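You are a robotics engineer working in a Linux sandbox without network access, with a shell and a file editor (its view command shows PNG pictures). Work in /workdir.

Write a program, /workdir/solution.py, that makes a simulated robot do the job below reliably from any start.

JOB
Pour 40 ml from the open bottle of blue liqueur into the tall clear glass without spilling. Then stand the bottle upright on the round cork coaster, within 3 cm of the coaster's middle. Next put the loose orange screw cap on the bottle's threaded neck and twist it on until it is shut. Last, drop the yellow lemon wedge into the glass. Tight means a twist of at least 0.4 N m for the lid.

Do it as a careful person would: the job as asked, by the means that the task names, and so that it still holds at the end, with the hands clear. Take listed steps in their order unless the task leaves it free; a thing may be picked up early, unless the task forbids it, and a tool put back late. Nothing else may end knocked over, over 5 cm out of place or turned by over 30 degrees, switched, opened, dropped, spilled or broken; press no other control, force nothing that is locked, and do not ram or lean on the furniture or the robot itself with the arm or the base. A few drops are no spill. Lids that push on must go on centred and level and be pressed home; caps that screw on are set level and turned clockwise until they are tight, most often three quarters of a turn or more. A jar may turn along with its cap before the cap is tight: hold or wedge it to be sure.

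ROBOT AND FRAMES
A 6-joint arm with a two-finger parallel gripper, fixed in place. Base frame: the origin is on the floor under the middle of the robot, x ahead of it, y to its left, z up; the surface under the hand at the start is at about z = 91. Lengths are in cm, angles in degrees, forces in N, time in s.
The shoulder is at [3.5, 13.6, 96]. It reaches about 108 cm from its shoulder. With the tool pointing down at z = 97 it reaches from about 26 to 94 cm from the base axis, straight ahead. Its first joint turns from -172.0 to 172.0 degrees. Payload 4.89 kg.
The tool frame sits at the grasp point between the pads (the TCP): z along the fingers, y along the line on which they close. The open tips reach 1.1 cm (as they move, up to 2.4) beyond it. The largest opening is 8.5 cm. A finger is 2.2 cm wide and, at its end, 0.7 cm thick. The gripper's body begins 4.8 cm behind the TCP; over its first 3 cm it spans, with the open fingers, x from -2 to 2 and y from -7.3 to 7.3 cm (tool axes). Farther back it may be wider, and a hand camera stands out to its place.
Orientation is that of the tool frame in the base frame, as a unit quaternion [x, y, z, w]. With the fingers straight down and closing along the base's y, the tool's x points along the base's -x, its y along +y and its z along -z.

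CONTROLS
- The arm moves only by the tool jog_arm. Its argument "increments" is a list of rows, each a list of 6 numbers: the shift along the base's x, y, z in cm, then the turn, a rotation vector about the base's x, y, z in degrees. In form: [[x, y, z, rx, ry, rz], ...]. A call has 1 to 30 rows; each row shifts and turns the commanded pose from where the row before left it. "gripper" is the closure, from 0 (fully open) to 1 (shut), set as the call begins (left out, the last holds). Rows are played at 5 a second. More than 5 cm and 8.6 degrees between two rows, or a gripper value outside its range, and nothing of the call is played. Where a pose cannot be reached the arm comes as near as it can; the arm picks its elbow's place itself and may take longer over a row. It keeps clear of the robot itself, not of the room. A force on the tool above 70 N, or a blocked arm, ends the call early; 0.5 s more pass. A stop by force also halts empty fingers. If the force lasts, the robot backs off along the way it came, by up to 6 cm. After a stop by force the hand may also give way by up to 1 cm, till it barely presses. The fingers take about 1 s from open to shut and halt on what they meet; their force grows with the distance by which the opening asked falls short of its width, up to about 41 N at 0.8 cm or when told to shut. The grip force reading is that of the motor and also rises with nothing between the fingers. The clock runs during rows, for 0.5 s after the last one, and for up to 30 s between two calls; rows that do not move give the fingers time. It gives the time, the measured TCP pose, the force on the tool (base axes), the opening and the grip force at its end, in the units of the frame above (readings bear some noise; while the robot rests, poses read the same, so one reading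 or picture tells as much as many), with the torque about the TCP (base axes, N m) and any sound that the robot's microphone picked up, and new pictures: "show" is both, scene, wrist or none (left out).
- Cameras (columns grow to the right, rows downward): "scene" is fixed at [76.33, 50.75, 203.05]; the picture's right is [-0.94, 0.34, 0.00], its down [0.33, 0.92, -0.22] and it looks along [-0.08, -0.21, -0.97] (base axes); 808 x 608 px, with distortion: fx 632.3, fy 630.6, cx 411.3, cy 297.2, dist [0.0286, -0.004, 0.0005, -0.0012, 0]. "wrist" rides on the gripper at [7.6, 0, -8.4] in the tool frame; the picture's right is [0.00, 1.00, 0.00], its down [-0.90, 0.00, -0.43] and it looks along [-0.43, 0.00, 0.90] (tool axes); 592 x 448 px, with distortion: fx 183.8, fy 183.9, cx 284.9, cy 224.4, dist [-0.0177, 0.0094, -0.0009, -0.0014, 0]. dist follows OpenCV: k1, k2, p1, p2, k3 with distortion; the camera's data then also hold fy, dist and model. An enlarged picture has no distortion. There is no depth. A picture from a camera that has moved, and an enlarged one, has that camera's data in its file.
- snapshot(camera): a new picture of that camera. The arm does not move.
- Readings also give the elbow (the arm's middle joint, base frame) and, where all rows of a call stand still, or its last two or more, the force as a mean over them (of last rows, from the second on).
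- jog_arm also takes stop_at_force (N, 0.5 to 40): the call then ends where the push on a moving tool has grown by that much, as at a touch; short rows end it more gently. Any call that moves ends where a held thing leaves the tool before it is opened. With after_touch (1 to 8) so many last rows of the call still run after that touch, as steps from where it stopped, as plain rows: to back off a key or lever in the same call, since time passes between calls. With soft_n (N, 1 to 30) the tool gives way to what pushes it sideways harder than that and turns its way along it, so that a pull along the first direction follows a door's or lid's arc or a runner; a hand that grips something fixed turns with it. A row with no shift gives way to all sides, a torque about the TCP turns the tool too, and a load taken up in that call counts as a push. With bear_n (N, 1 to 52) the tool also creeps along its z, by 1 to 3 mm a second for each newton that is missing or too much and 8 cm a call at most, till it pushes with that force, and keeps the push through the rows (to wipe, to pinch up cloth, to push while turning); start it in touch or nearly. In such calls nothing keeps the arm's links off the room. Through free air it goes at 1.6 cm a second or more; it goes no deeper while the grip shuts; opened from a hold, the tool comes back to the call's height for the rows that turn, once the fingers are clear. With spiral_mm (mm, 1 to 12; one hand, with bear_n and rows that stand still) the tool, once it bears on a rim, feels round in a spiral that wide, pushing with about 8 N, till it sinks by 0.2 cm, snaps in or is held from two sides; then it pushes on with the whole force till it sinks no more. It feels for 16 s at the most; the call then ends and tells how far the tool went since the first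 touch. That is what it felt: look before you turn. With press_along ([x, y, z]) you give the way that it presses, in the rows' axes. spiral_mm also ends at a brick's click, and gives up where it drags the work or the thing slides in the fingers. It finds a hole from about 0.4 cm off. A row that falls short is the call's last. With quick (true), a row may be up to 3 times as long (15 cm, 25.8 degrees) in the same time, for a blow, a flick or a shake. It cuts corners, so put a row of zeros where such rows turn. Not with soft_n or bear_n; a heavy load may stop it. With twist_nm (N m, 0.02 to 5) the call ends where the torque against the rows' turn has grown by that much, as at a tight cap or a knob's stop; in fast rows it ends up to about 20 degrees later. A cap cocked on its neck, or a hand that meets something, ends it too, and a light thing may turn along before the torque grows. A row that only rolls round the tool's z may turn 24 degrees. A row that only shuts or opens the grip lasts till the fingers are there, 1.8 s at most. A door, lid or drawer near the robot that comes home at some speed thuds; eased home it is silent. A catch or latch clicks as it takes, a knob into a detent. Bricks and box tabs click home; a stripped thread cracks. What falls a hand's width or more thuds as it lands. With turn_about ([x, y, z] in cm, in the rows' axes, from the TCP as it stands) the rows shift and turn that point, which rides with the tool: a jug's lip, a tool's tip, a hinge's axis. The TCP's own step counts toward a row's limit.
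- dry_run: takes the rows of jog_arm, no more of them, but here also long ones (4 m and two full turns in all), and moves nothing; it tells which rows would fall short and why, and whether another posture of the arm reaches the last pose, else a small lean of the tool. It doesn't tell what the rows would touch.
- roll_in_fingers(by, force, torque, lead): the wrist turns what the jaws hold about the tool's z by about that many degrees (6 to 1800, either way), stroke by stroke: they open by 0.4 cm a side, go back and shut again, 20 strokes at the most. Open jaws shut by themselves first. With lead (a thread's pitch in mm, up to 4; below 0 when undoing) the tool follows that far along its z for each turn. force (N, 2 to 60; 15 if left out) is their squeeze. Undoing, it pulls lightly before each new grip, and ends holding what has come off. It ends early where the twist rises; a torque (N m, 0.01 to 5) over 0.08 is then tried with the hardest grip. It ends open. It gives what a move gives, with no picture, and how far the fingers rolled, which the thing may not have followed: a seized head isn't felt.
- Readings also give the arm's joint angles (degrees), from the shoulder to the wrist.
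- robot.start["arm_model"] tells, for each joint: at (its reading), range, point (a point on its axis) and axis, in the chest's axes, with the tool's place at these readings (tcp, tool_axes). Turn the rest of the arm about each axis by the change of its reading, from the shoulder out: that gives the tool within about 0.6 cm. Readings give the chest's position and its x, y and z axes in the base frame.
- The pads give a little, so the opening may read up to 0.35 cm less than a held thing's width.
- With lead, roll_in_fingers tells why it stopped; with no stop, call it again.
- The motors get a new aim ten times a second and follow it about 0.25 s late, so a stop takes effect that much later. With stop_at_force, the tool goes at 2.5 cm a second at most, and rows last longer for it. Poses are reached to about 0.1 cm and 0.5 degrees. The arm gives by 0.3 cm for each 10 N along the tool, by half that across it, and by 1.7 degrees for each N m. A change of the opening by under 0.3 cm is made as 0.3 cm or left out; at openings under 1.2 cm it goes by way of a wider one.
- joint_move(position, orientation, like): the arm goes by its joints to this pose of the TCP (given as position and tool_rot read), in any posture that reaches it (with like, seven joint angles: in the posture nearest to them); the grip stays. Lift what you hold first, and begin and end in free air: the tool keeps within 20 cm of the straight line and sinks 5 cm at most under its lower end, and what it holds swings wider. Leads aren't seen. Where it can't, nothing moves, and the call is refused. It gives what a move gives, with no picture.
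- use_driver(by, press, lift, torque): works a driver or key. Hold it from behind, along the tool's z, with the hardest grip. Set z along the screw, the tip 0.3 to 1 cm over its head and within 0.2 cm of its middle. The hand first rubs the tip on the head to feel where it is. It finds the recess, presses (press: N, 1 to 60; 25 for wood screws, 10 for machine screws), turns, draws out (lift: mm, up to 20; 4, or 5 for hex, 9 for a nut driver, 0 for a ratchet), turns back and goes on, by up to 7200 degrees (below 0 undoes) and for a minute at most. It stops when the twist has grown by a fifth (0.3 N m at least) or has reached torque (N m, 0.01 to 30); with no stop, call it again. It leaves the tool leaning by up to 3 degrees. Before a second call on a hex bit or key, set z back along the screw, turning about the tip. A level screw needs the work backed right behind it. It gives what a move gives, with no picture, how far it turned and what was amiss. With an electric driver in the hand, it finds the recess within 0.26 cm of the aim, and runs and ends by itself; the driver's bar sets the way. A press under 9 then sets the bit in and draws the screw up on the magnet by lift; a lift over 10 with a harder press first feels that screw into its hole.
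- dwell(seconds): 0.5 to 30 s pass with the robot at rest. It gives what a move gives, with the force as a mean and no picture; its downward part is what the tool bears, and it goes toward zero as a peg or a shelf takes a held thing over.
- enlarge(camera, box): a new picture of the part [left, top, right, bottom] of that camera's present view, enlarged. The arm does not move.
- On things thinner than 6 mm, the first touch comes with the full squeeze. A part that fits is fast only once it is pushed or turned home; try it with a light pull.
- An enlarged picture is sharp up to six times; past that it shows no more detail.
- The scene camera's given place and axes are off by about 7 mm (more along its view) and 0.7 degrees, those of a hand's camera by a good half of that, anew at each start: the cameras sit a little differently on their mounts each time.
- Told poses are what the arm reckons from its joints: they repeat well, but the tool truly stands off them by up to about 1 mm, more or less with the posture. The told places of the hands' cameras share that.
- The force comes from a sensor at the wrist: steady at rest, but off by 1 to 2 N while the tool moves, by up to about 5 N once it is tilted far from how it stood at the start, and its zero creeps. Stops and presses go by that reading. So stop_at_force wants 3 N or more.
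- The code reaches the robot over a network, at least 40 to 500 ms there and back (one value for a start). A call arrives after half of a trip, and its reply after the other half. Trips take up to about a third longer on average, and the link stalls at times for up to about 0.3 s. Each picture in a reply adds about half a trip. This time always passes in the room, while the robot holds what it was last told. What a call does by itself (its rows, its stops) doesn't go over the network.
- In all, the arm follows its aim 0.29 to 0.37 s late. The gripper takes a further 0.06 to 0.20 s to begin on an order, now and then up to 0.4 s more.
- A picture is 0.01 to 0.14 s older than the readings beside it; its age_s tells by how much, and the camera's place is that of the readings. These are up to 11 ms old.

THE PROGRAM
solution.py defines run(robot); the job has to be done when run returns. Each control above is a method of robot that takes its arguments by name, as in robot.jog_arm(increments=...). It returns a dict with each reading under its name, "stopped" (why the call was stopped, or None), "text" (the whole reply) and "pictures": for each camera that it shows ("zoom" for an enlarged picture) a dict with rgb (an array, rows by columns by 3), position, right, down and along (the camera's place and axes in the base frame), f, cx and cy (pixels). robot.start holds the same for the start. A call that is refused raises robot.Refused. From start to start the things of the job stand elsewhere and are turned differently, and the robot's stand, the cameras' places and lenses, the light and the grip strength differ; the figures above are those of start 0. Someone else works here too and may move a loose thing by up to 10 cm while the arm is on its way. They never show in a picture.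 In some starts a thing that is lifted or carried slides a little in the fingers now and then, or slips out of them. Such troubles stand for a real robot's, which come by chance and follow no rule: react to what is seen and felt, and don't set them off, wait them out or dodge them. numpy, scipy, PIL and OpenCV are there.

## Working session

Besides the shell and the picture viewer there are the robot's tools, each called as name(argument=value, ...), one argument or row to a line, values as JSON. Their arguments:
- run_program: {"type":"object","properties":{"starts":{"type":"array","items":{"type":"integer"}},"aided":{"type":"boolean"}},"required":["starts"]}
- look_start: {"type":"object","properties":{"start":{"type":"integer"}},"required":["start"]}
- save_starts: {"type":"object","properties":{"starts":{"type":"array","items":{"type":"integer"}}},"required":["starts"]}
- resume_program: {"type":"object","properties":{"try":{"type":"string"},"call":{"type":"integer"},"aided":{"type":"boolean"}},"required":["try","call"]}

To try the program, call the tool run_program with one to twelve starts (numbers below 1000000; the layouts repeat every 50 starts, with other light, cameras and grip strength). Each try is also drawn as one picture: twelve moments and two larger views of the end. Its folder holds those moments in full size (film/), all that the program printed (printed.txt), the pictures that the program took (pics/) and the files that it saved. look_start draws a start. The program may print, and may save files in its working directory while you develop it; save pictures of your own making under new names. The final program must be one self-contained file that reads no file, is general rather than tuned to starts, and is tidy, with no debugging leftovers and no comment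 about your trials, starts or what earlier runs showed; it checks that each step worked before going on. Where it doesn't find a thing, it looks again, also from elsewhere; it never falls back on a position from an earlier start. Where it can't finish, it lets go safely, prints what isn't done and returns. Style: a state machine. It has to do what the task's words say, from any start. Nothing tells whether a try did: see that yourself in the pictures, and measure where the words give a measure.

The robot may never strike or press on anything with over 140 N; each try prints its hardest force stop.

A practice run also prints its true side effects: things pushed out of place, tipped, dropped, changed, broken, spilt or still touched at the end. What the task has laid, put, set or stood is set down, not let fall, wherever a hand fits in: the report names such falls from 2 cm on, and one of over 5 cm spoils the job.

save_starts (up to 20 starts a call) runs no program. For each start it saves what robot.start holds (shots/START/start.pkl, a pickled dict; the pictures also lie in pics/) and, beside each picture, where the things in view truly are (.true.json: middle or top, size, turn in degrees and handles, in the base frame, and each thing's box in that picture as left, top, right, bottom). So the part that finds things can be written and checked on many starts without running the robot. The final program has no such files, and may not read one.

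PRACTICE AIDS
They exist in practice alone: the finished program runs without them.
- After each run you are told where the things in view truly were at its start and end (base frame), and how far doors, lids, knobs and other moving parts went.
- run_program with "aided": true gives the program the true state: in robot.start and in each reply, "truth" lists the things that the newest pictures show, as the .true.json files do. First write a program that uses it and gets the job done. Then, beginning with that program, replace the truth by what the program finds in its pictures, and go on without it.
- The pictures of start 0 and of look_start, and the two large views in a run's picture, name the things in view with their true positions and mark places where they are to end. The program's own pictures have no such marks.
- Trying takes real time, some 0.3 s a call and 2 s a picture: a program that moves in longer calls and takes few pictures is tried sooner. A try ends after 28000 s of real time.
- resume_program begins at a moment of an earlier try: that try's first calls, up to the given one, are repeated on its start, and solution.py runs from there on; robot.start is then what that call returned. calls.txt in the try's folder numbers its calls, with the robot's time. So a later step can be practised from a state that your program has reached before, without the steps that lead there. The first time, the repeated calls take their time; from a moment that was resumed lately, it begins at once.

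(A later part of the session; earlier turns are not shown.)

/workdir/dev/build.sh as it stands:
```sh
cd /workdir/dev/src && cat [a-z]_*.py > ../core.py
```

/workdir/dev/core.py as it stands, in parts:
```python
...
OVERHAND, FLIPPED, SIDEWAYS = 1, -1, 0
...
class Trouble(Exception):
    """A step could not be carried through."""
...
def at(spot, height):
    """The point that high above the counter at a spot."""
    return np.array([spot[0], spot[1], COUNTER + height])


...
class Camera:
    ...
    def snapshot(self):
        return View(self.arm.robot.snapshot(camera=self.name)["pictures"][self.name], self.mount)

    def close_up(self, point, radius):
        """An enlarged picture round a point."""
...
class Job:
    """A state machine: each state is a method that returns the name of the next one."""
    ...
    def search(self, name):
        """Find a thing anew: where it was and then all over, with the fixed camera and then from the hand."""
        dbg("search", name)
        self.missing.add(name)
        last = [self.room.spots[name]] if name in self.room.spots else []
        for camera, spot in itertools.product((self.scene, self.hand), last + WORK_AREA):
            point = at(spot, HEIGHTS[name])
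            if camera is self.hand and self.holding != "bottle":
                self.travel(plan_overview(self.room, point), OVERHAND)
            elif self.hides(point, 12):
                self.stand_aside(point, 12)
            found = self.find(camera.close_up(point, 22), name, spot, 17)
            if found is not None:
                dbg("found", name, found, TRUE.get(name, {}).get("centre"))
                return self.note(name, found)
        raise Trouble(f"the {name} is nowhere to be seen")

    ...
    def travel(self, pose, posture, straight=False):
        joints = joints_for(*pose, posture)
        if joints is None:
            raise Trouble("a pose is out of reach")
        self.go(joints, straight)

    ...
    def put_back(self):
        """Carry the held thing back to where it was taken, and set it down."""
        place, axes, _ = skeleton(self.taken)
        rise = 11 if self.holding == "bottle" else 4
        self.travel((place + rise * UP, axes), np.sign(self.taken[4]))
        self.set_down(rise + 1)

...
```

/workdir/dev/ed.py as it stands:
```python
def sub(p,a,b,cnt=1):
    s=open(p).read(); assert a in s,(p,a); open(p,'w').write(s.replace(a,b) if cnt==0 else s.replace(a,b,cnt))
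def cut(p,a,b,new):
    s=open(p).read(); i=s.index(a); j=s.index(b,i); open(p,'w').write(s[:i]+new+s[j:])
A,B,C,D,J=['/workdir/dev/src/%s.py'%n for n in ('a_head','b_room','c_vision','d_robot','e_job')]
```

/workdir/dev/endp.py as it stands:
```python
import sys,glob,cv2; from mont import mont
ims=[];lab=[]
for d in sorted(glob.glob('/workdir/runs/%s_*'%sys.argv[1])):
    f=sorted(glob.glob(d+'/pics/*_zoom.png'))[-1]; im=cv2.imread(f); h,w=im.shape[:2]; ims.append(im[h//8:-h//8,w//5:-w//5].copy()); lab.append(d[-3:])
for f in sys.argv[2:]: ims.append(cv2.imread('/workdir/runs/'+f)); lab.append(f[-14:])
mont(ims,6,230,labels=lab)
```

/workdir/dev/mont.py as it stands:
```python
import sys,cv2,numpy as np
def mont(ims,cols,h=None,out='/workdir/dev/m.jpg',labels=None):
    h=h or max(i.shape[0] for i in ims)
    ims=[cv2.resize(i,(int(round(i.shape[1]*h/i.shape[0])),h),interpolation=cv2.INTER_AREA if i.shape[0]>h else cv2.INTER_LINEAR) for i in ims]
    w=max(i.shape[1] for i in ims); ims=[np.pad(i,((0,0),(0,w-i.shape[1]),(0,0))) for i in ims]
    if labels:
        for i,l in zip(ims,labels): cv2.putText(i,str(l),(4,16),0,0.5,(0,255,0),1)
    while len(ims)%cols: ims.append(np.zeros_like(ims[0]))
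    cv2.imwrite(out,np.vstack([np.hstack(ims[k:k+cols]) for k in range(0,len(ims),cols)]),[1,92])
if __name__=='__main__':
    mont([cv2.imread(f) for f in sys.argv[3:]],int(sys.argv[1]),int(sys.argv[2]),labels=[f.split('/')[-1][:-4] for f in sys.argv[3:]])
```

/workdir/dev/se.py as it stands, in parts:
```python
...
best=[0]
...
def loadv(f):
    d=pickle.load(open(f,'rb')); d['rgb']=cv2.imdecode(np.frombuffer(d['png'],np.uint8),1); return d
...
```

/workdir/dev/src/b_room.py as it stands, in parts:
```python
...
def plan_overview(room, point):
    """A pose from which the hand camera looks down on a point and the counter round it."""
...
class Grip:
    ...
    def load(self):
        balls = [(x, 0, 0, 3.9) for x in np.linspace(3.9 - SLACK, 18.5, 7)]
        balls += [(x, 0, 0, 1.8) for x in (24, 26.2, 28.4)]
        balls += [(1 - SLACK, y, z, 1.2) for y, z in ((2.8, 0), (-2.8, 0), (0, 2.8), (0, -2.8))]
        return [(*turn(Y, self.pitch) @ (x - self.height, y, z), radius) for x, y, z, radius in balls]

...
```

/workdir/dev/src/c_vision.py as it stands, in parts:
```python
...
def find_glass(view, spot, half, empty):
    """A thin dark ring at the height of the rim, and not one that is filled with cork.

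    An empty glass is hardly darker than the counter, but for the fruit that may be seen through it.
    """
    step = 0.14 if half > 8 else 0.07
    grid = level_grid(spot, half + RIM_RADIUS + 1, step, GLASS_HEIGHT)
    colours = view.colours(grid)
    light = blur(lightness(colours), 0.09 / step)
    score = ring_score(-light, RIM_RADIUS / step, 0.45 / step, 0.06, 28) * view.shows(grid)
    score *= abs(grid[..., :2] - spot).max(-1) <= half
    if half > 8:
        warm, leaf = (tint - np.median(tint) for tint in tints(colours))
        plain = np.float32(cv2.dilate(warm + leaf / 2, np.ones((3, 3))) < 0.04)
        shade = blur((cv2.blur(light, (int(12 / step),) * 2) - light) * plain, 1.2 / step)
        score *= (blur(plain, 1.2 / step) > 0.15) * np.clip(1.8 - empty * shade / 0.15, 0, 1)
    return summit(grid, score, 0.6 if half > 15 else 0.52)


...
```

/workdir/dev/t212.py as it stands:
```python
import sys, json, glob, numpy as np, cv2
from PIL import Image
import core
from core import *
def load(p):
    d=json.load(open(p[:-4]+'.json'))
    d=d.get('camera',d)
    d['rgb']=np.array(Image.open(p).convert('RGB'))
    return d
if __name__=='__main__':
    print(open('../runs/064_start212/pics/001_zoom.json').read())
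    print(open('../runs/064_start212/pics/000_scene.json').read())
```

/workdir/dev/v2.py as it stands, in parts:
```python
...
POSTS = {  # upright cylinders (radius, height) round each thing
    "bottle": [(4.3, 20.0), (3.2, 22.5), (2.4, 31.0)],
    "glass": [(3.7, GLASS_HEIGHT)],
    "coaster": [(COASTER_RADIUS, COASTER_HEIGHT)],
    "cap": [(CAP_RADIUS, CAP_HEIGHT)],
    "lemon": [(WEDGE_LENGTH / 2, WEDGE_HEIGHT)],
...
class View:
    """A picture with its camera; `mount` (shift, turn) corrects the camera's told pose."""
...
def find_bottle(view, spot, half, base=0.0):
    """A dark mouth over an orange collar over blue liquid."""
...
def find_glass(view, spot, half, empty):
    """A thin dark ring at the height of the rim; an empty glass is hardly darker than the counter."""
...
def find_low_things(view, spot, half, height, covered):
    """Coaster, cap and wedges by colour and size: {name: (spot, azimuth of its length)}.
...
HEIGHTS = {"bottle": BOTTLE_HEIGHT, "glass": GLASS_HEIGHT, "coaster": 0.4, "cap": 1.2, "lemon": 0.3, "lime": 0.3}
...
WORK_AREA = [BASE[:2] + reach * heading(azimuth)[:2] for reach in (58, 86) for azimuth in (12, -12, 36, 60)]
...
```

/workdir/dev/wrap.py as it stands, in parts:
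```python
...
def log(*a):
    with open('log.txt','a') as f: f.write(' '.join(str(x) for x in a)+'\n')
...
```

```bash
cd /workdir/dev; python - <<'EOF'
from ed import *
sub(C,'0.6 if half > 15 else 0.52','0.62 if half > 15 else 0.52')
EOF
sh build.sh
cat > /workdir/solution.py <<'EOF'
import sys; sys.path.insert(0,'/workdir/dev')
import wrap
def hook(core,job,P):
    def survey(self):
        core.Job.survey0(self)
        for h in (0.4,15,29.8):
          for spot in core.WORK_AREA:
            point=core.at(spot,h)
            try:
                self.travel(core.plan_overview(self.room, point), core.OVERHAND)
            except core.Trouble as t:
                wrap.log('no',spot,t); print('no',h,spot,t)
            self.hand.close_up(point,22)
        self.scene.snapshot()
        return None
    core.Job.survey0=core.Job.survey; core.Job.survey=survey
def run(robot): wrap.run(robot,hook=hook)
EOF
```

```text
(no output)
```

run_program(
  starts=[212,3,27,35,19],
  aided=true,
)

```text
start 212: the program ran to its end; ended at 87 s after 49 calls; force stops 0; side effects: none; picture: runs/067_start212/film.png
truly, at the start (base frame, cm): blue curacao bottle middle [77.8, 60.6, 105.9], turned 157.0 degrees; tall glass middle [93.7, 13.7, 98.5], turned 163.0 degrees; coaster middle [53.2, 15.4, 91.3], turned 70.0 degrees; lemon wedge middle [88.4, 26.4, 91.9], turned -153.0 degrees
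truly, at the end (base frame, cm): blue curacao bottle middle [77.8, 60.6, 105.9], turned 157.0 degrees; tall glass middle [93.7, 13.7, 98.5], turned 163.0 degrees; coaster middle [53.2, 15.4, 91.3], turned 70.0 degrees; lemon wedge middle [88.4, 26.4, 91.9], turned -153.0 degrees
truly, parts that move: top bar sink unit drawer slides from 0 (shut) to 475 (open) mm: 0 at the start, 0 to 0 on the way, 0 at the end
Not done: pour the measure; stand the bottle on the coaster; put the cap on; twist the cap tight; drop the lemon wedge into the glass

start 3: the program ran to its end; ended at 88 s after 49 calls; force stops 0; side effects: none; picture: runs/067_start3/film.png
truly, at the start (base frame, cm): blue curacao bottle middle [51.4, 47.9, 105.9], turned 116.0 degrees; tall glass middle [74.0, 28.1, 98.5], turned 41.0 degrees; coaster middle [59.0, 27.4, 91.3], turned 139.0 degrees; lemon wedge middle [75.2, 6.8, 91.9], turned 52.0 degrees
truly, at the end (base frame, cm): blue curacao bottle middle [51.4, 47.9, 105.9], turned 116.0 degrees; tall glass middle [74.0, 28.1, 98.5], turned 41.0 degrees; coaster middle [59.0, 27.4, 91.3], turned 139.0 degrees; lemon wedge middle [75.2, 6.8, 91.9], turned 52.0 degrees
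truly, parts that move: top bar sink unit drawer slides from 0 (shut) to 475 (open) mm: 0 at the start, 0 to 0 on the way, 0 at the end
Not done: pour the measure; stand the bottle on the coaster; put the cap on; twist the cap tight; drop the lemon wedge into the glass

start 27: the program ran to its end; ended at 86 s after 49 calls; force stops 0; side effects: none; picture: runs/067_start27/film.png
truly, at the start (base frame, cm): blue curacao bottle middle [72.9, 35.2, 105.9], turned -135.0 degrees; tall glass middle [100.1, 13.9, 98.5], turned 32.0 degrees; coaster middle [59.6, 40.5, 91.3], turned -41.0 degrees; lemon wedge middle [79.2, 2.4, 91.9], turned 136.0 degrees
truly, at the end (base frame, cm): blue curacao bottle middle [72.9, 35.2, 105.9], turned -135.0 degrees; tall glass middle [100.1, 13.9, 98.5], turned 32.0 degrees; coaster middle [59.6, 40.5, 91.3], turned -41.0 degrees; lemon wedge middle [79.2, 2.4, 91.9], turned 136.0 degrees
truly, parts that move: top bar sink unit drawer slides from 0 (shut) to 475 (open) mm: 0 at the start, 0 to 0 on the way, 0 at the end
Not done: pour the measure; stand the bottle on the coaster; put the cap on; twist the cap tight; drop the lemon wedge into the glass

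start 35: the program ran to its end; ended at 103 s after 49 calls; force stops 0; side effects: none; picture: runs/067_start35/film.png
truly, at the start (base frame, cm): blue curacao bottle middle [74.8, 20.2, 105.9], turned -60.0 degrees; tall glass middle [93.2, 32.5, 98.5], turned -24.0 degrees; coaster middle [60.7, 33.9, 91.3], turned 122.0 degrees; lemon wedge middle [69.2, -0.5, 91.9], turned 161.0 degrees
truly, at the end (base frame, cm): blue curacao bottle middle [74.8, 20.2, 105.9], turned -60.0 degrees; tall glass middle [93.2, 32.5, 98.5], turned -24.0 degrees; coaster middle [60.7, 33.9, 91.3], turned 122.0 degrees; lemon wedge middle [69.2, -0.5, 91.9], turned 161.0 degrees
truly, parts that move: top bar sink unit drawer slides from 0 (shut) to 475 (open) mm: 0 at the start, 0 to 0 on the way, 0 at the end
Not done: pour the measure; stand the bottle on the coaster; put the cap on; twist the cap tight; drop the lemon wedge into the glass

start 19: the program ran to its end; ended at 99 s after 49 calls; force stops 0; side effects: none; picture: runs/067_start19/film.png
truly, at the start (base frame, cm): blue curacao bottle middle [67.1, 57.6, 105.9], turned 163.0 degrees; tall glass middle [75.4, 17.5, 98.5], turned -153.0 degrees; coaster middle [49.5, 19.0, 91.3], turned -179.0 degrees; lemon wedge middle [70.9, 6.2, 91.9], turned 60.0 degrees
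truly, at the end (base frame, cm): blue curacao bottle middle [67.1, 57.6, 105.9], turned 163.0 degrees; tall glass middle [75.4, 17.5, 98.5], turned -153.0 degrees; coaster middle [49.5, 19.0, 91.3], turned -179.0 degrees; lemon wedge middle [70.9, 6.2, 91.9], turned 60.0 degrees
truly, parts that move: top bar sink unit drawer slides from 0 (shut) to 475 (open) mm: 0 at the start, 0 to 0 on the way, 0 at the end
Not done: pour the measure; stand the bottle on the coaster; put the cap on; twist the cap tight; drop the lemon wedge into the glass
```

```bash
cd /workdir/dev; cp v2.py ../solution.py; cat > se3.py <<'EOF'
from se import *
for r in sorted(glob.glob('../runs/%s_*'%sys.argv[1])):
    fs=sorted(glob.glob(r+'/v/*.pkl'))[-25:]
    D=[loadv(f) for f in fs]; T=D[-1]['truth']; spots=D[-1]['spots']
    true={k:(np.array(T[k]['centre'][:2]) if k in T else spots.get(k)) for k in ('glass','bottle','coaster','cap','lemon')}
    print(r[-8:])
    for name in true:
        line=[]; o={'glass':8,'bottle':16}.get(name,0)
        for k,d in enumerate(D[o:o+8]):
            v=View(d,np.zeros(6)); spot=WORK_AREA[k%8]; inside=abs(true[name]-spot).max()<17
            if name=='glass': f=core.find_glass(v,spot,17,True)
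            elif name=='bottle': f=core.find_bottle(v,spot,17)
            else: f=find_low_things(v,spot,17+POSTS[name][0][0]+1,HEIGHTS[name],[(spots['bottle'],4,31)]).get(name,(None,0))[0]; best[0]=0
            ok=f is not None and norm(f-true[name])<3.5
            tag=('+' if ok else 'FALSE' if f is not None else '-' if inside else '.')
            line.append(tag+('%02d'%(best[0]*99) if name in('glass','bottle') else ''))
        print('  ',name,' '.join(line))
EOF
ls ../runs | tail -1; python se3.py $(ls ../runs | tail -1 | cut -c1-3)
```

```text
067_start35
_start19
   glass +84 .27 .22 .19 +82 .30 .30 .27
   bottle .26 .17 .25 .10 .09 .07 +77 .16
   coaster + . + . . . . .
   cap + . . . . . . .
   lemon + + . . . . . .
start212
   glass .24 .38 .22 .22 +86 .33 .30 .26
   bottle .21 .16 .20 .14 .20 .16 +80 .17
   coaster + . + . . . . .
   cap + . . . . . . .
   lemon . . . . + . . .
_start27
   glass .27 .34 .29 .33 +92 .32 .38 .22
   bottle .25 .17 .33 .21 .30 .08 +79 .05
   coaster . . + . . . - .
   cap + . . . . . . .
   lemon + - . . + + . .
7_start3
   glass +73 .30 .27 .28 +84 .31 .22 .23
   bottle .24 .17 +61 +61 .11 .09 .05 .06
   coaster + . + . . . . .
   cap + . + . . . . .
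   lemon + + . . + . . .
_start35
   glass .30 .36 .29 .34 +89 .36 .25 .29
   bottle +69 .16 .30 .21 +79 .11 .07 .10
   coaster . . + . . . - .
   cap + . . . . . . .
   lemon + + . . . . . .
```

```bash
cd /workdir/dev; python - <<'EOF'
from ed import *
sub(J,'''            if camera is self.hand and self.holding != "bottle":
                self.travel(plan_overview(self.room, point), OVERHAND)
''','''            if camera is self.hand and self.holding == "bottle":
                self.put_back()
                raise Trouble(f"the {name} has to be looked for with a free hand")
            if camera is self.hand:
                self.travel(plan_overview(self.room, point), OVERHAND)
''')
EOF
sh build.sh; cat > sv.py <<'EOF'
import sys, pickle, glob, json, os
from se import *
N={'bottle':'blue curacao bottle','glass':'tall glass','coaster':'coaster','lemon':'lemon wedge','cap':'lid'}
def truth(s):
    t={}
    for cam in ('wrist','scene'):
        for th in json.load(open(f'../shots/{s}/pics/000_{cam}.true.json'))['things']: t[th['name']]=np.array(th['centre'])
    return t
class R: pass
for s in sorted(map(int,os.listdir('../shots')))[int(sys.argv[1])::2]:
    r=R(); r.start=pickle.load(open(f'../shots/{s}/start.pkl','rb')); job=Job(r); job.survey(); t=truth(s)
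    bad=[(k,job.seen[k].round(1),t[v][:2]) for k,v in N.items() if k in job.seen and v in t and norm(job.seen[k]-t[v][:2])>3.5]
    if bad or job.missing: print(s,job.missing,bad)
print('done')
EOF
(OMP_NUM_THREADS=1 python sv.py 0 & OMP_NUM_THREADS=1 python sv.py 1; wait); python endp.py 064
```

```text
17 {'cap'} []
27 {'cap'} []
done
52 set() [('glass', array([86.9,  0.6]), array([86.8, -2.9])), ('lemon', array([59.1,  1.8]), array([58.6, -2. ]))]
done
```

View /workdir/dev/m.jpg

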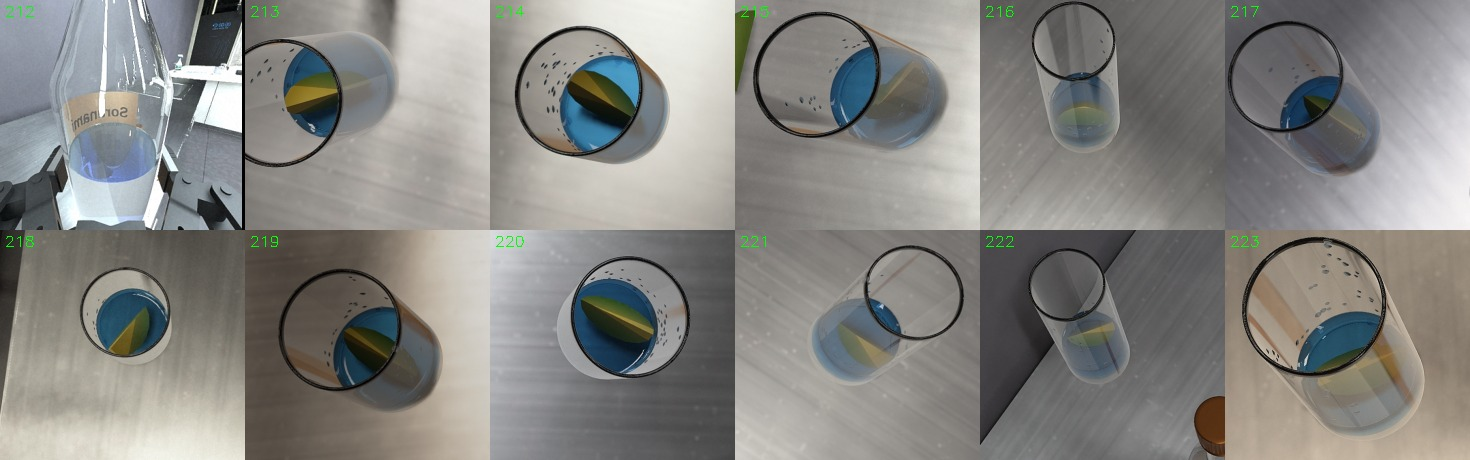

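```bash
cd /workdir/dev; sh build.sh; python final.py; cp ../solution.py v3.py; wc -l ../solution.py; grep -c dbg ../solution.py
```

```text
unused: ['_', '__init__']
undefined: []
long: [] lines 1622
1622 ../solution.py
0
```

run_program(
  starts=[224,225,226,227,228,229,230,231,232,233,234,212],
)

```text
start 224: the program ran to its end; ended at 286 s after 132 calls; force stops 0; side effects: none; picture: runs/068_start224/film.png
truly, at the start (base frame, cm): blue curacao bottle middle [77.6, 64.1, 105.9], turned -155.0 degrees; tall glass middle [84.1, 51.7, 98.5], turned 144.0 degrees; coaster middle [50.3, 53.2, 91.3], turned -122.0 degrees; lemon wedge middle [87.7, 32.3, 91.9], turned -1.0 degrees
truly, at the end (base frame, cm): blue curacao bottle middle [50.4, 52.9, 106.5], turned -170.0 degrees; tall glass middle [84.1, 51.7, 98.5], turned 144.0 degrees; coaster middle [50.3, 53.1, 91.3], turned -125.0 degrees; lime wedge middle [102.8, 24.8, 91.9], turned -135.0 degrees; lid middle [50.4, 52.9, 120.5], turned 40.0 degrees
truly, parts that move: top bar sink unit drawer slides from 0 (shut) to 475 (open) mm: 0 at the start, 0 to 0 on the way, 0 at the end; second bar sink unit drawer slides from 0 (shut) to 475 (open) mm: 0 at the start, 0 to 0 on the way, 0 at the end
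The glass holds 39.3 ml.
The cap is tight at 0.45 N m.
All done.

start 225: the program ran to its end; ended at 273 s after 124 calls; force stops 0; side effects: none; picture: runs/068_start225/film.png
truly, at the start (base frame, cm): blue curacao bottle middle [50.7, 46.3, 105.9], turned 134.0 degrees; tall glass middle [89.4, 8.6, 98.5], turned -27.0 degrees; coaster middle [43.4, 25.3, 91.3], turned 53.0 degrees; lemon wedge middle [84.7, -22.1, 91.9], turned 141.0 degrees
truly, at the end (base frame, cm): blue curacao bottle middle [43.4, 25.1, 106.5], turned 179.0 degrees; tall glass middle [89.4, 8.6, 98.5], turned -27.0 degrees; coaster middle [43.5, 25.3, 91.3], turned 51.0 degrees; lid middle [43.4, 25.1, 120.5], turned 92.0 degrees; lime wedge middle [93.3, -0.2, 91.9], turned -135.0 degrees
truly, parts that move: top bar sink unit drawer slides from 0 (shut) to 475 (open) mm: 0 at the start, 0 to 0 on the way, 0 at the end; second bar sink unit drawer slides from 0 (shut) to 475 (open) mm: 0 at the start, 0 to 0 on the way, 0 at the end
The glass holds 40.1 ml.
The cap is tight at 0.54 N m.
All done.

start 226: the program ran to its end; ended at 262 s after 127 calls; force stops 0; side effects: none; picture: runs/068_start226/film.png
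truly, at the start (base frame, cm): blue curacao bottle middle [61.5, 63.4, 105.9], turned -68.0 degrees; tall glass middle [83.1, 46.3, 98.5], turned -69.0 degrees; coaster middle [54.4, 20.9, 91.3], turned -32.0 degrees; lemon wedge middle [85.6, -6.0, 91.9], turned -68.0 degrees
truly, at the end (base frame, cm): blue curacao bottle middle [59.3, 26.4, 106.5], turned -126.0 degrees; tall glass middle [83.1, 46.3, 98.5], turned -69.0 degrees; coaster middle [59.4, 26.3, 91.3], turned -36.0 degrees; lemon wedge middle [83.4, 45.5, 93.3], turned 157.0 degrees; lid middle [59.3, 26.4, 120.5], turned 83.0 degrees
truly, parts that move: top bar sink unit drawer slides from 0 (shut) to 475 (open) mm: 0 at the start, 0 to 0 on the way, 0 at the end; second bar sink unit drawer slides from 0 (shut) to 475 (open) mm: 0 at the start, 0 to 0 on the way, 0 at the end
The glass holds 38.2 ml.
The cap is tight at 0.54 N m.
All done.

start 227: the program ran to its end; ended at 264 s after 124 calls; force stops 0; side effects: none; picture: runs/068_start227/film.png
truly, at the start (base frame, cm): blue curacao bottle middle [72.9, 35.2, 105.9], turned -135.0 degrees; tall glass middle [100.1, 13.9, 98.5], turned 32.0 degrees; coaster middle [59.6, 40.5, 91.3], turned -41.0 degrees; lemon wedge middle [79.2, 2.4, 91.9], turned 136.0 degrees
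truly, at the end (base frame, cm): blue curacao bottle middle [59.4, 40.5, 106.5], turned -148.0 degrees; tall glass middle [100.1, 13.9, 98.5], turned 32.0 degrees; coaster middle [59.6, 40.5, 91.3], turned -44.0 degrees; lemon wedge middle [99.7, 14.1, 93.1], turned 129.0 degrees; lid middle [59.4, 40.5, 120.5], turned 97.0 degrees
truly, parts that move: top bar sink unit drawer slides from 0 (shut) to 475 (open) mm: 0 at the start, 0 to 0 on the way, 0 at the end; second bar sink unit drawer slides from 0 (shut) to 475 (open) mm: 0 at the start, 0 to 0 on the way, 0 at the end
The glass holds 41.8 ml.
The cap is tight at 0.48 N m.
All done.

start 228: the program ran to its end; ended at 314 s after 155 calls; force stops 0; side effects: none; picture: runs/068_start228/film.png
truly, at the start (base frame, cm): blue curacao bottle middle [46.6, 52.3, 105.9], turned 117.0 degrees; tall glass middle [91.2, 52.9, 98.5], turned 90.0 degrees; coaster middle [74.5, 41.9, 91.3], turned 33.0 degrees; lemon wedge middle [95.2, 4.7, 91.9], turned -139.0 degrees
truly, at the end (base frame, cm): blue curacao bottle middle [66.2, 44.7, 106.5], turned 83.0 degrees; tall glass middle [91.2, 52.9, 98.5], turned 90.0 degrees; coaster middle [66.4, 44.9, 91.3], turned 32.0 degrees; lid middle [66.2, 44.7, 120.5], turned -20.0 degrees
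truly, parts that move: top bar sink unit drawer slides from 0 (shut) to 475 (open) mm: 0 at the start, 0 to 0 on the way, 0 at the end; second bar sink unit drawer slides from 0 (shut) to 475 (open) mm: 0 at the start, 0 to 0 on the way, 0 at the end
The glass holds 39.5 ml.
The cap is tight at 0.50 N m.
All done.

start 229: the program ran to its end; ended at 338 s after 146 calls; force stops 0; side effects: none; picture: runs/068_start229/film.png
truly, at the start (base frame, cm): blue curacao bottle middle [42.1, 44.1, 105.9], turned 118.0 degrees; tall glass middle [94.6, 32.0, 98.5], turned -122.0 degrees; coaster middle [68.2, 4.5, 91.3], turned 121.0 degrees; lemon wedge middle [89.0, 19.5, 91.9], turned -74.0 degrees
truly, at the end (base frame, cm): blue curacao bottle middle [68.4, 4.7, 106.5], turned -34.0 degrees; tall glass middle [94.6, 32.0, 98.5], turned -122.0 degrees; coaster middle [68.1, 4.6, 91.3], turned 119.0 degrees; lime wedge middle [93.6, -0.5, 91.9], turned -135.0 degrees
truly, parts that move: top bar sink unit drawer slides from 0 (shut) to 475 (open) mm: 0 at the start, 0 to 0 on the way, 0 at the end; second bar sink unit drawer slides from 0 (shut) to 475 (open) mm: 0 at the start, 0 to 0 on the way, 0 at the end
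The glass holds 39.5 ml.
The cap is tight at 0.51 N m.
All done.

start 230: the program ran to its end; ended at 289 s after 139 calls; force stops 0; side effects: none; picture: runs/068_start230/film.png
truly, at the start (base frame, cm): blue curacao bottle middle [70.3, 53.9, 105.9], turned 128.0 degrees; tall glass middle [74.9, 23.8, 98.5], turned -165.0 degrees; coaster middle [60.6, 32.6, 91.3], turned -19.0 degrees; lemon wedge middle [85.1, 23.4, 91.9], turned -118.0 degrees
truly, at the end (base frame, cm): blue curacao bottle middle [65.7, 30.5, 106.5], turned 93.0 degrees; tall glass middle [74.9, 23.8, 98.5], turned -165.0 degrees; coaster middle [66.0, 30.5, 91.3], turned -24.0 degrees; lemon wedge middle [75.0, 22.9, 93.3], turned 99.0 degrees; lid middle [65.7, 30.5, 120.5], turned 81.0 degrees; lime wedge middle [90.6, 12.6, 91.9], turned -135.0 degrees
truly, parts that move: top bar sink unit drawer slides from 0 (shut) to 475 (open) mm: 0 at the start, 0 to 0 on the way, 0 at the end; second bar sink unit drawer slides from 0 (shut) to 475 (open) mm: 0 at the start, 0 to 0 on the way, 0 at the end
The glass holds 39.0 ml.
The cap is tight at 0.55 N m.
All done.

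start 231: the program ran to its end; ended at 421 s after 193 calls; force stops 0; side effects: none; picture: runs/068_start231/film.png
truly, at the start (base frame, cm): blue curacao bottle middle [65.5, 51.0, 105.9], turned 86.0 degrees; tall glass middle [93.3, 26.2, 98.5], turned -81.0 degrees; coaster middle [47.4, 22.7, 91.3], turned -162.0 degrees; lemon wedge middle [105.7, 19.2, 91.9], turned 59.0 degrees
truly, at the end (base frame, cm): blue curacao bottle middle [46.3, 22.6, 106.5], turned 97.0 degrees; tall glass middle [93.3, 26.2, 98.5], turned -81.0 degrees; coaster middle [47.4, 22.7, 91.3], turned -166.0 degrees; lemon wedge middle [93.2, 25.6, 93.2], turned 84.0 degrees; lid middle [46.3, 22.6, 120.5], turned 41.0 degrees
truly, parts that move: top bar sink unit drawer slides from 0 (shut) to 475 (open) mm: 0 at the start, 0 to 0 on the way, 0 at the end; second bar sink unit drawer slides from 0 (shut) to 475 (open) mm: 0 at the start, 0 to 0 on the way, 0 at the end
The glass holds 38.4 ml.
The cap is tight at 0.51 N m.
All done.

start 232: the program ran to its end; ended at 270 s after 128 calls; force stops 0; side effects: none; picture: runs/068_start232/film.png
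truly, at the start (base frame, cm): blue curacao bottle middle [54.5, 72.1, 105.9], turned 88.0 degrees; tall glass middle [76.4, 41.4, 98.5], turned -144.0 degrees; coaster middle [53.7, 42.4, 91.3], turned 125.0 degrees; lemon wedge middle [79.5, 33.6, 91.9], turned -89.0 degrees
truly, at the end (base frame, cm): blue curacao bottle middle [53.5, 42.0, 106.5], turned 57.0 degrees; tall glass middle [76.4, 41.4, 98.5], turned -144.0 degrees; coaster middle [53.7, 42.4, 91.3], turned 122.0 degrees; lid middle [53.5, 42.0, 120.5], turned 12.0 degrees; lime wedge middle [79.2, 13.8, 91.9], turned -135.0 degrees
truly, parts that move: top bar sink unit drawer slides from 0 (shut) to 475 (open) mm: 0 at the start, 0 to 0 on the way, 0 at the end; second bar sink unit drawer slides from 0 (shut) to 475 (open) mm: 0 at the start, 0 to 0 on the way, 0 at the end
The glass holds 41.0 ml.
The cap is tight at 0.55 N m.
All done.

start 233: the program ran to its end; ended at 354 s after 171 calls; force stops 0; side effects: none; picture: runs/068_start233/film.png
truly, at the start (base frame, cm): blue curacao bottle middle [42.2, 24.3, 105.9], turned -147.0 degrees; tall glass middle [56.8, 15.1, 98.5], turned -166.0 degrees; coaster middle [66.3, 25.0, 91.3], turned -160.0 degrees; lemon wedge middle [76.7, 16.4, 91.9], turned -74.0 degrees
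truly, at the end (base frame, cm): blue curacao bottle middle [66.5, 25.0, 106.5], turned 66.0 degrees; tall glass middle [56.8, 15.1, 98.5], turned -166.0 degrees; coaster middle [66.3, 25.1, 91.3], turned -163.0 degrees; lemon wedge middle [56.7, 16.1, 93.3], turned 103.0 degrees
truly, parts that move: top bar sink unit drawer slides from 0 (shut) to 475 (open) mm: 0 at the start, 0 to 0 on the way, 0 at the end; second bar sink unit drawer slides from 0 (shut) to 475 (open) mm: 0 at the start, 0 to 0 on the way, 0 at the end
The glass holds 38.5 ml.
The cap is tight at 0.52 N m.
All done.

start 234: the program ran to its end; ended at 307 s after 145 calls; force stops 0; side effects: none; picture: runs/068_start234/film.png
truly, at the start (base frame, cm): blue curacao bottle middle [60.0, 60.9, 105.9], turned -61.0 degrees; tall glass middle [98.6, 40.3, 98.5], turned 37.0 degrees; coaster middle [44.3, 35.5, 91.3], turned -82.0 degrees; lemon wedge middle [76.0, 4.3, 91.9], turned 147.0 degrees
truly, at the end (base frame, cm): blue curacao bottle middle [44.8, 35.6, 106.5], turned -125.0 degrees; tall glass middle [98.6, 40.3, 98.5], turned 37.0 degrees; coaster middle [44.2, 35.5, 91.3], turned -85.0 degrees
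truly, parts that move: top bar sink unit drawer slides from 0 (shut) to 475 (open) mm: 0 at the start, 0 to 0 on the way, 0 at the end; second bar sink unit drawer slides from 0 (shut) to 475 (open) mm: 0 at the start, 0 to 0 on the way, 0 at the end
The glass holds 38.2 ml.
The cap is tight at 0.55 N m.
All done.

start 212: the program ran to its end; ended at 273 s after 130 calls; force stops 0; side effects: none; picture: runs/068_start212/film.png
truly, at the start (base frame, cm): blue curacao bottle middle [77.8, 60.6, 105.9], turned 157.0 degrees; tall glass middle [93.7, 13.7, 98.5], turned 163.0 degrees; coaster middle [53.2, 15.4, 91.3], turned 70.0 degrees; lemon wedge middle [88.4, 26.4, 91.9], turned -153.0 degrees
truly, at the end (base frame, cm): blue curacao bottle middle [53.0, 15.4, 106.5], turned 74.0 degrees; tall glass middle [93.7, 13.7, 98.5], turned 163.0 degrees; coaster middle [53.2, 15.4, 91.3], turned 67.0 degrees; lid middle [53.0, 15.4, 120.5], turned -59.0 degrees
truly, parts that move: top bar sink unit drawer slides from 0 (shut) to 475 (open) mm: 0 at the start, 0 to 0 on the way, 0 at the end; second bar sink unit drawer slides from 0 (shut) to 475 (open) mm: 0 at the start, 0 to 0 on the way, 0 at the end
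The glass holds 39.0 ml.
The cap is tight at 0.54 N m.
All done.
```

```bash
cd /workdir/dev; python endp.py 068; cp m.jpg m1.jpg; cat > cm.py <<'EOF'
from t212 import *
for s in sys.argv[2:]:
    R=f'../runs/{sys.argv[1]}_start{s}/'
    print(s, len(open(R+'calls.txt').readlines()))
    for f in sorted(glob.glob(R+'pics/*_scene.png')):
        v=View(load(f),np.zeros(6)); r=find_low_things(v,np.mean(WORK_AREA,0),58,0.4,[])
        print('  ',f[-13:-10],r.get('coaster',[None])[0])
EOF
python cm.py 068 226 228 230; python mont.py 3 440 ../runs/068_start228/film/*0[0-5]*; ls ../runs/068_start228/film
```

```text
226 127
   000 [55.84544711 21.08992802]
   032 [60.87095964 26.42086819]
   036 [60.87454656 26.41955747]
   039 [60.96935235 26.34363304]
   046 [60.87824406 26.3929089 ]
   097 None
   138 None
228 155
   000 [74.50020619 41.89637848]
   029 [66.40434465 45.05777954]
   033 [66.40211387 45.05927571]
   036 [66.40812492 45.06384019]
   043 [66.39627934 45.06745606]
   123 None
   169 None
230 139
   000 [60.92085098 33.53434753]
   034 [66.39243668 31.39071371]
   038 [66.39664836 31.39029899]
   041 [66.34561389 31.37445757]
   048 [66.39551777 31.38735947]
   113 None
   153 None
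00_0s.png
01_18s.png
02_45s.png
03_59s.png
04_82s.png
05_100s.png
06_128s.png
07_152s.png
08_186s.png
09_225s.png
10_277s.png
11_314s.png
```

View /workdir/dev/m1.jpg

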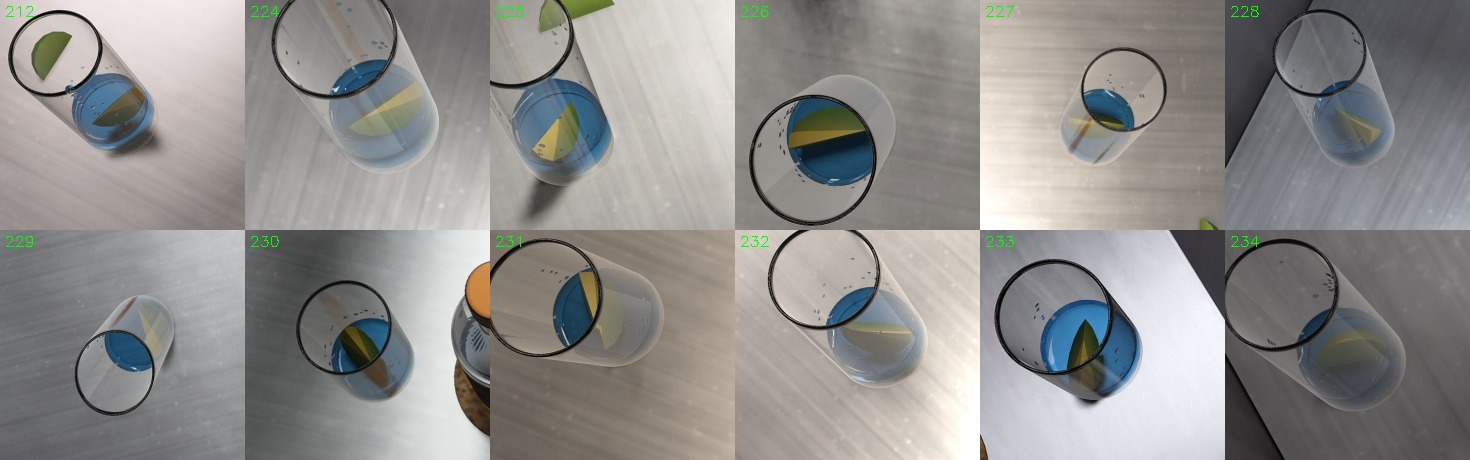

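View /workdir/runs/068_start228/film.png

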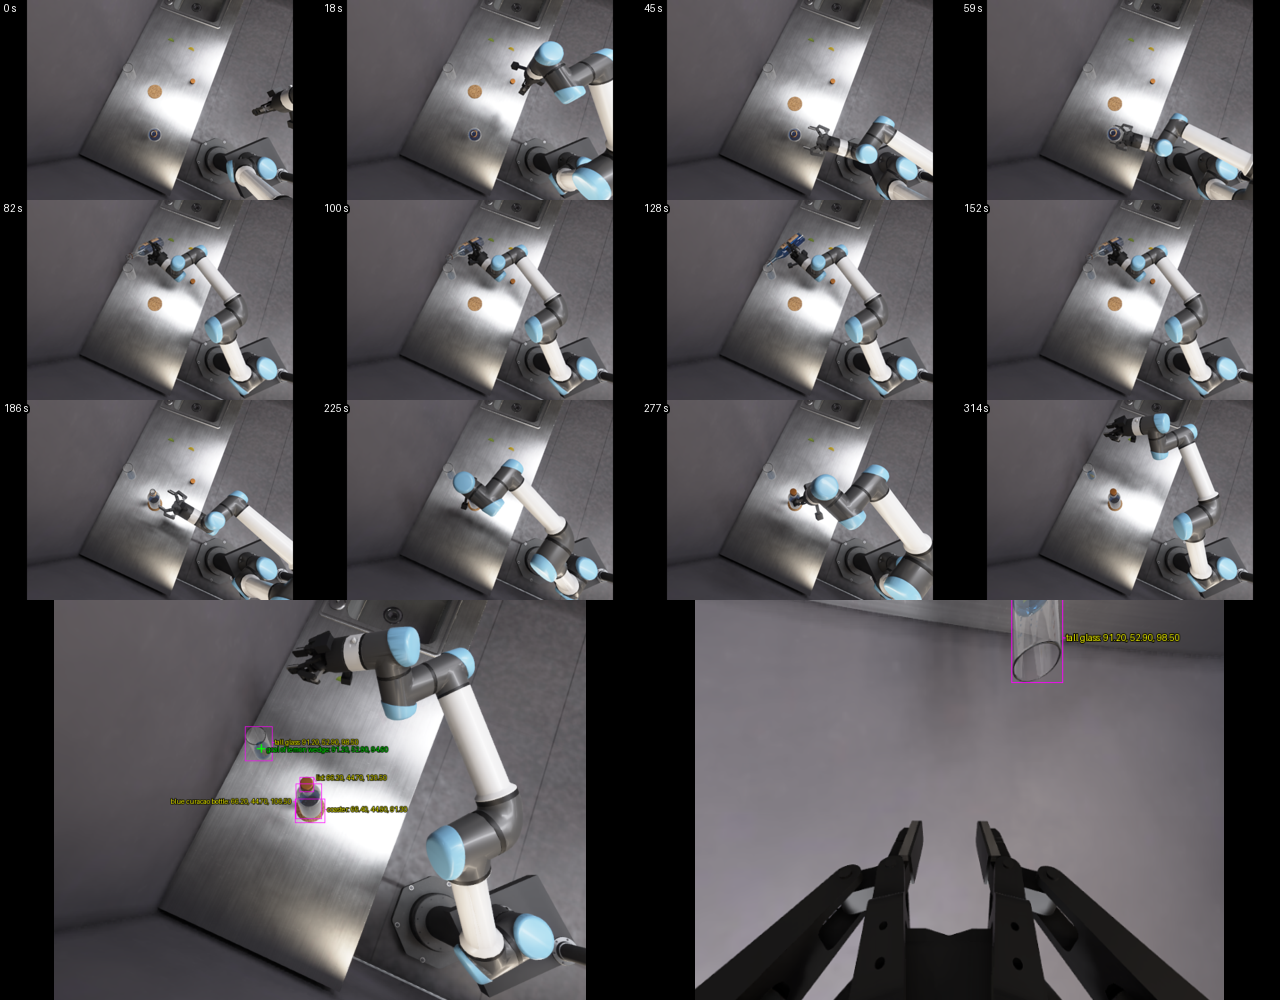

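```bash
cd /workdir/dev; head -28 ../runs/068_start228/calls.txt | tr '\n' ';'; ls ../runs/068_start228/pics | grep png | head -12; python mont.py 4 330 $(ls ../runs/068_start228/pics/*zoom.png | head -8)
```

```text
1 5.7 s jog_arm;2 5.8 s enlarge;3 8.3 s jog_arm;4 8.4 s enlarge;5 11.0 s jog_arm;6 12.5 s jog_arm;7 12.5 s enlarge;8 15.1 s jog_arm;9 15.2 s enlarge;10 18.0 s jog_arm;11 18.0 s enlarge;12 21.2 s jog_arm;13 24.9 s jog_arm;14 26.4 s jog_arm;15 26.5 s enlarge;16 28.2 s jog_arm;17 32.0 s jog_arm;18 32.1 s enlarge;19 35.3 s jog_arm;20 40.2 s jog_arm;21 41.6 s joint_move;22 44.9 s jog_arm;23 45.0 s snapshot;24 45.2 s enlarge;25 47.9 s jog_arm;26 48.9 s dwell;27 49.0 s snapshot;28 51.8 s jog_arm;000_scene.png
000_wrist.png
003_zoom.png
005_zoom.png
009_zoom.png
011_zoom.png
014_zoom.png
019_zoom.png
023_zoom.png
029_scene.png
030_zoom.png
033_scene.png
```

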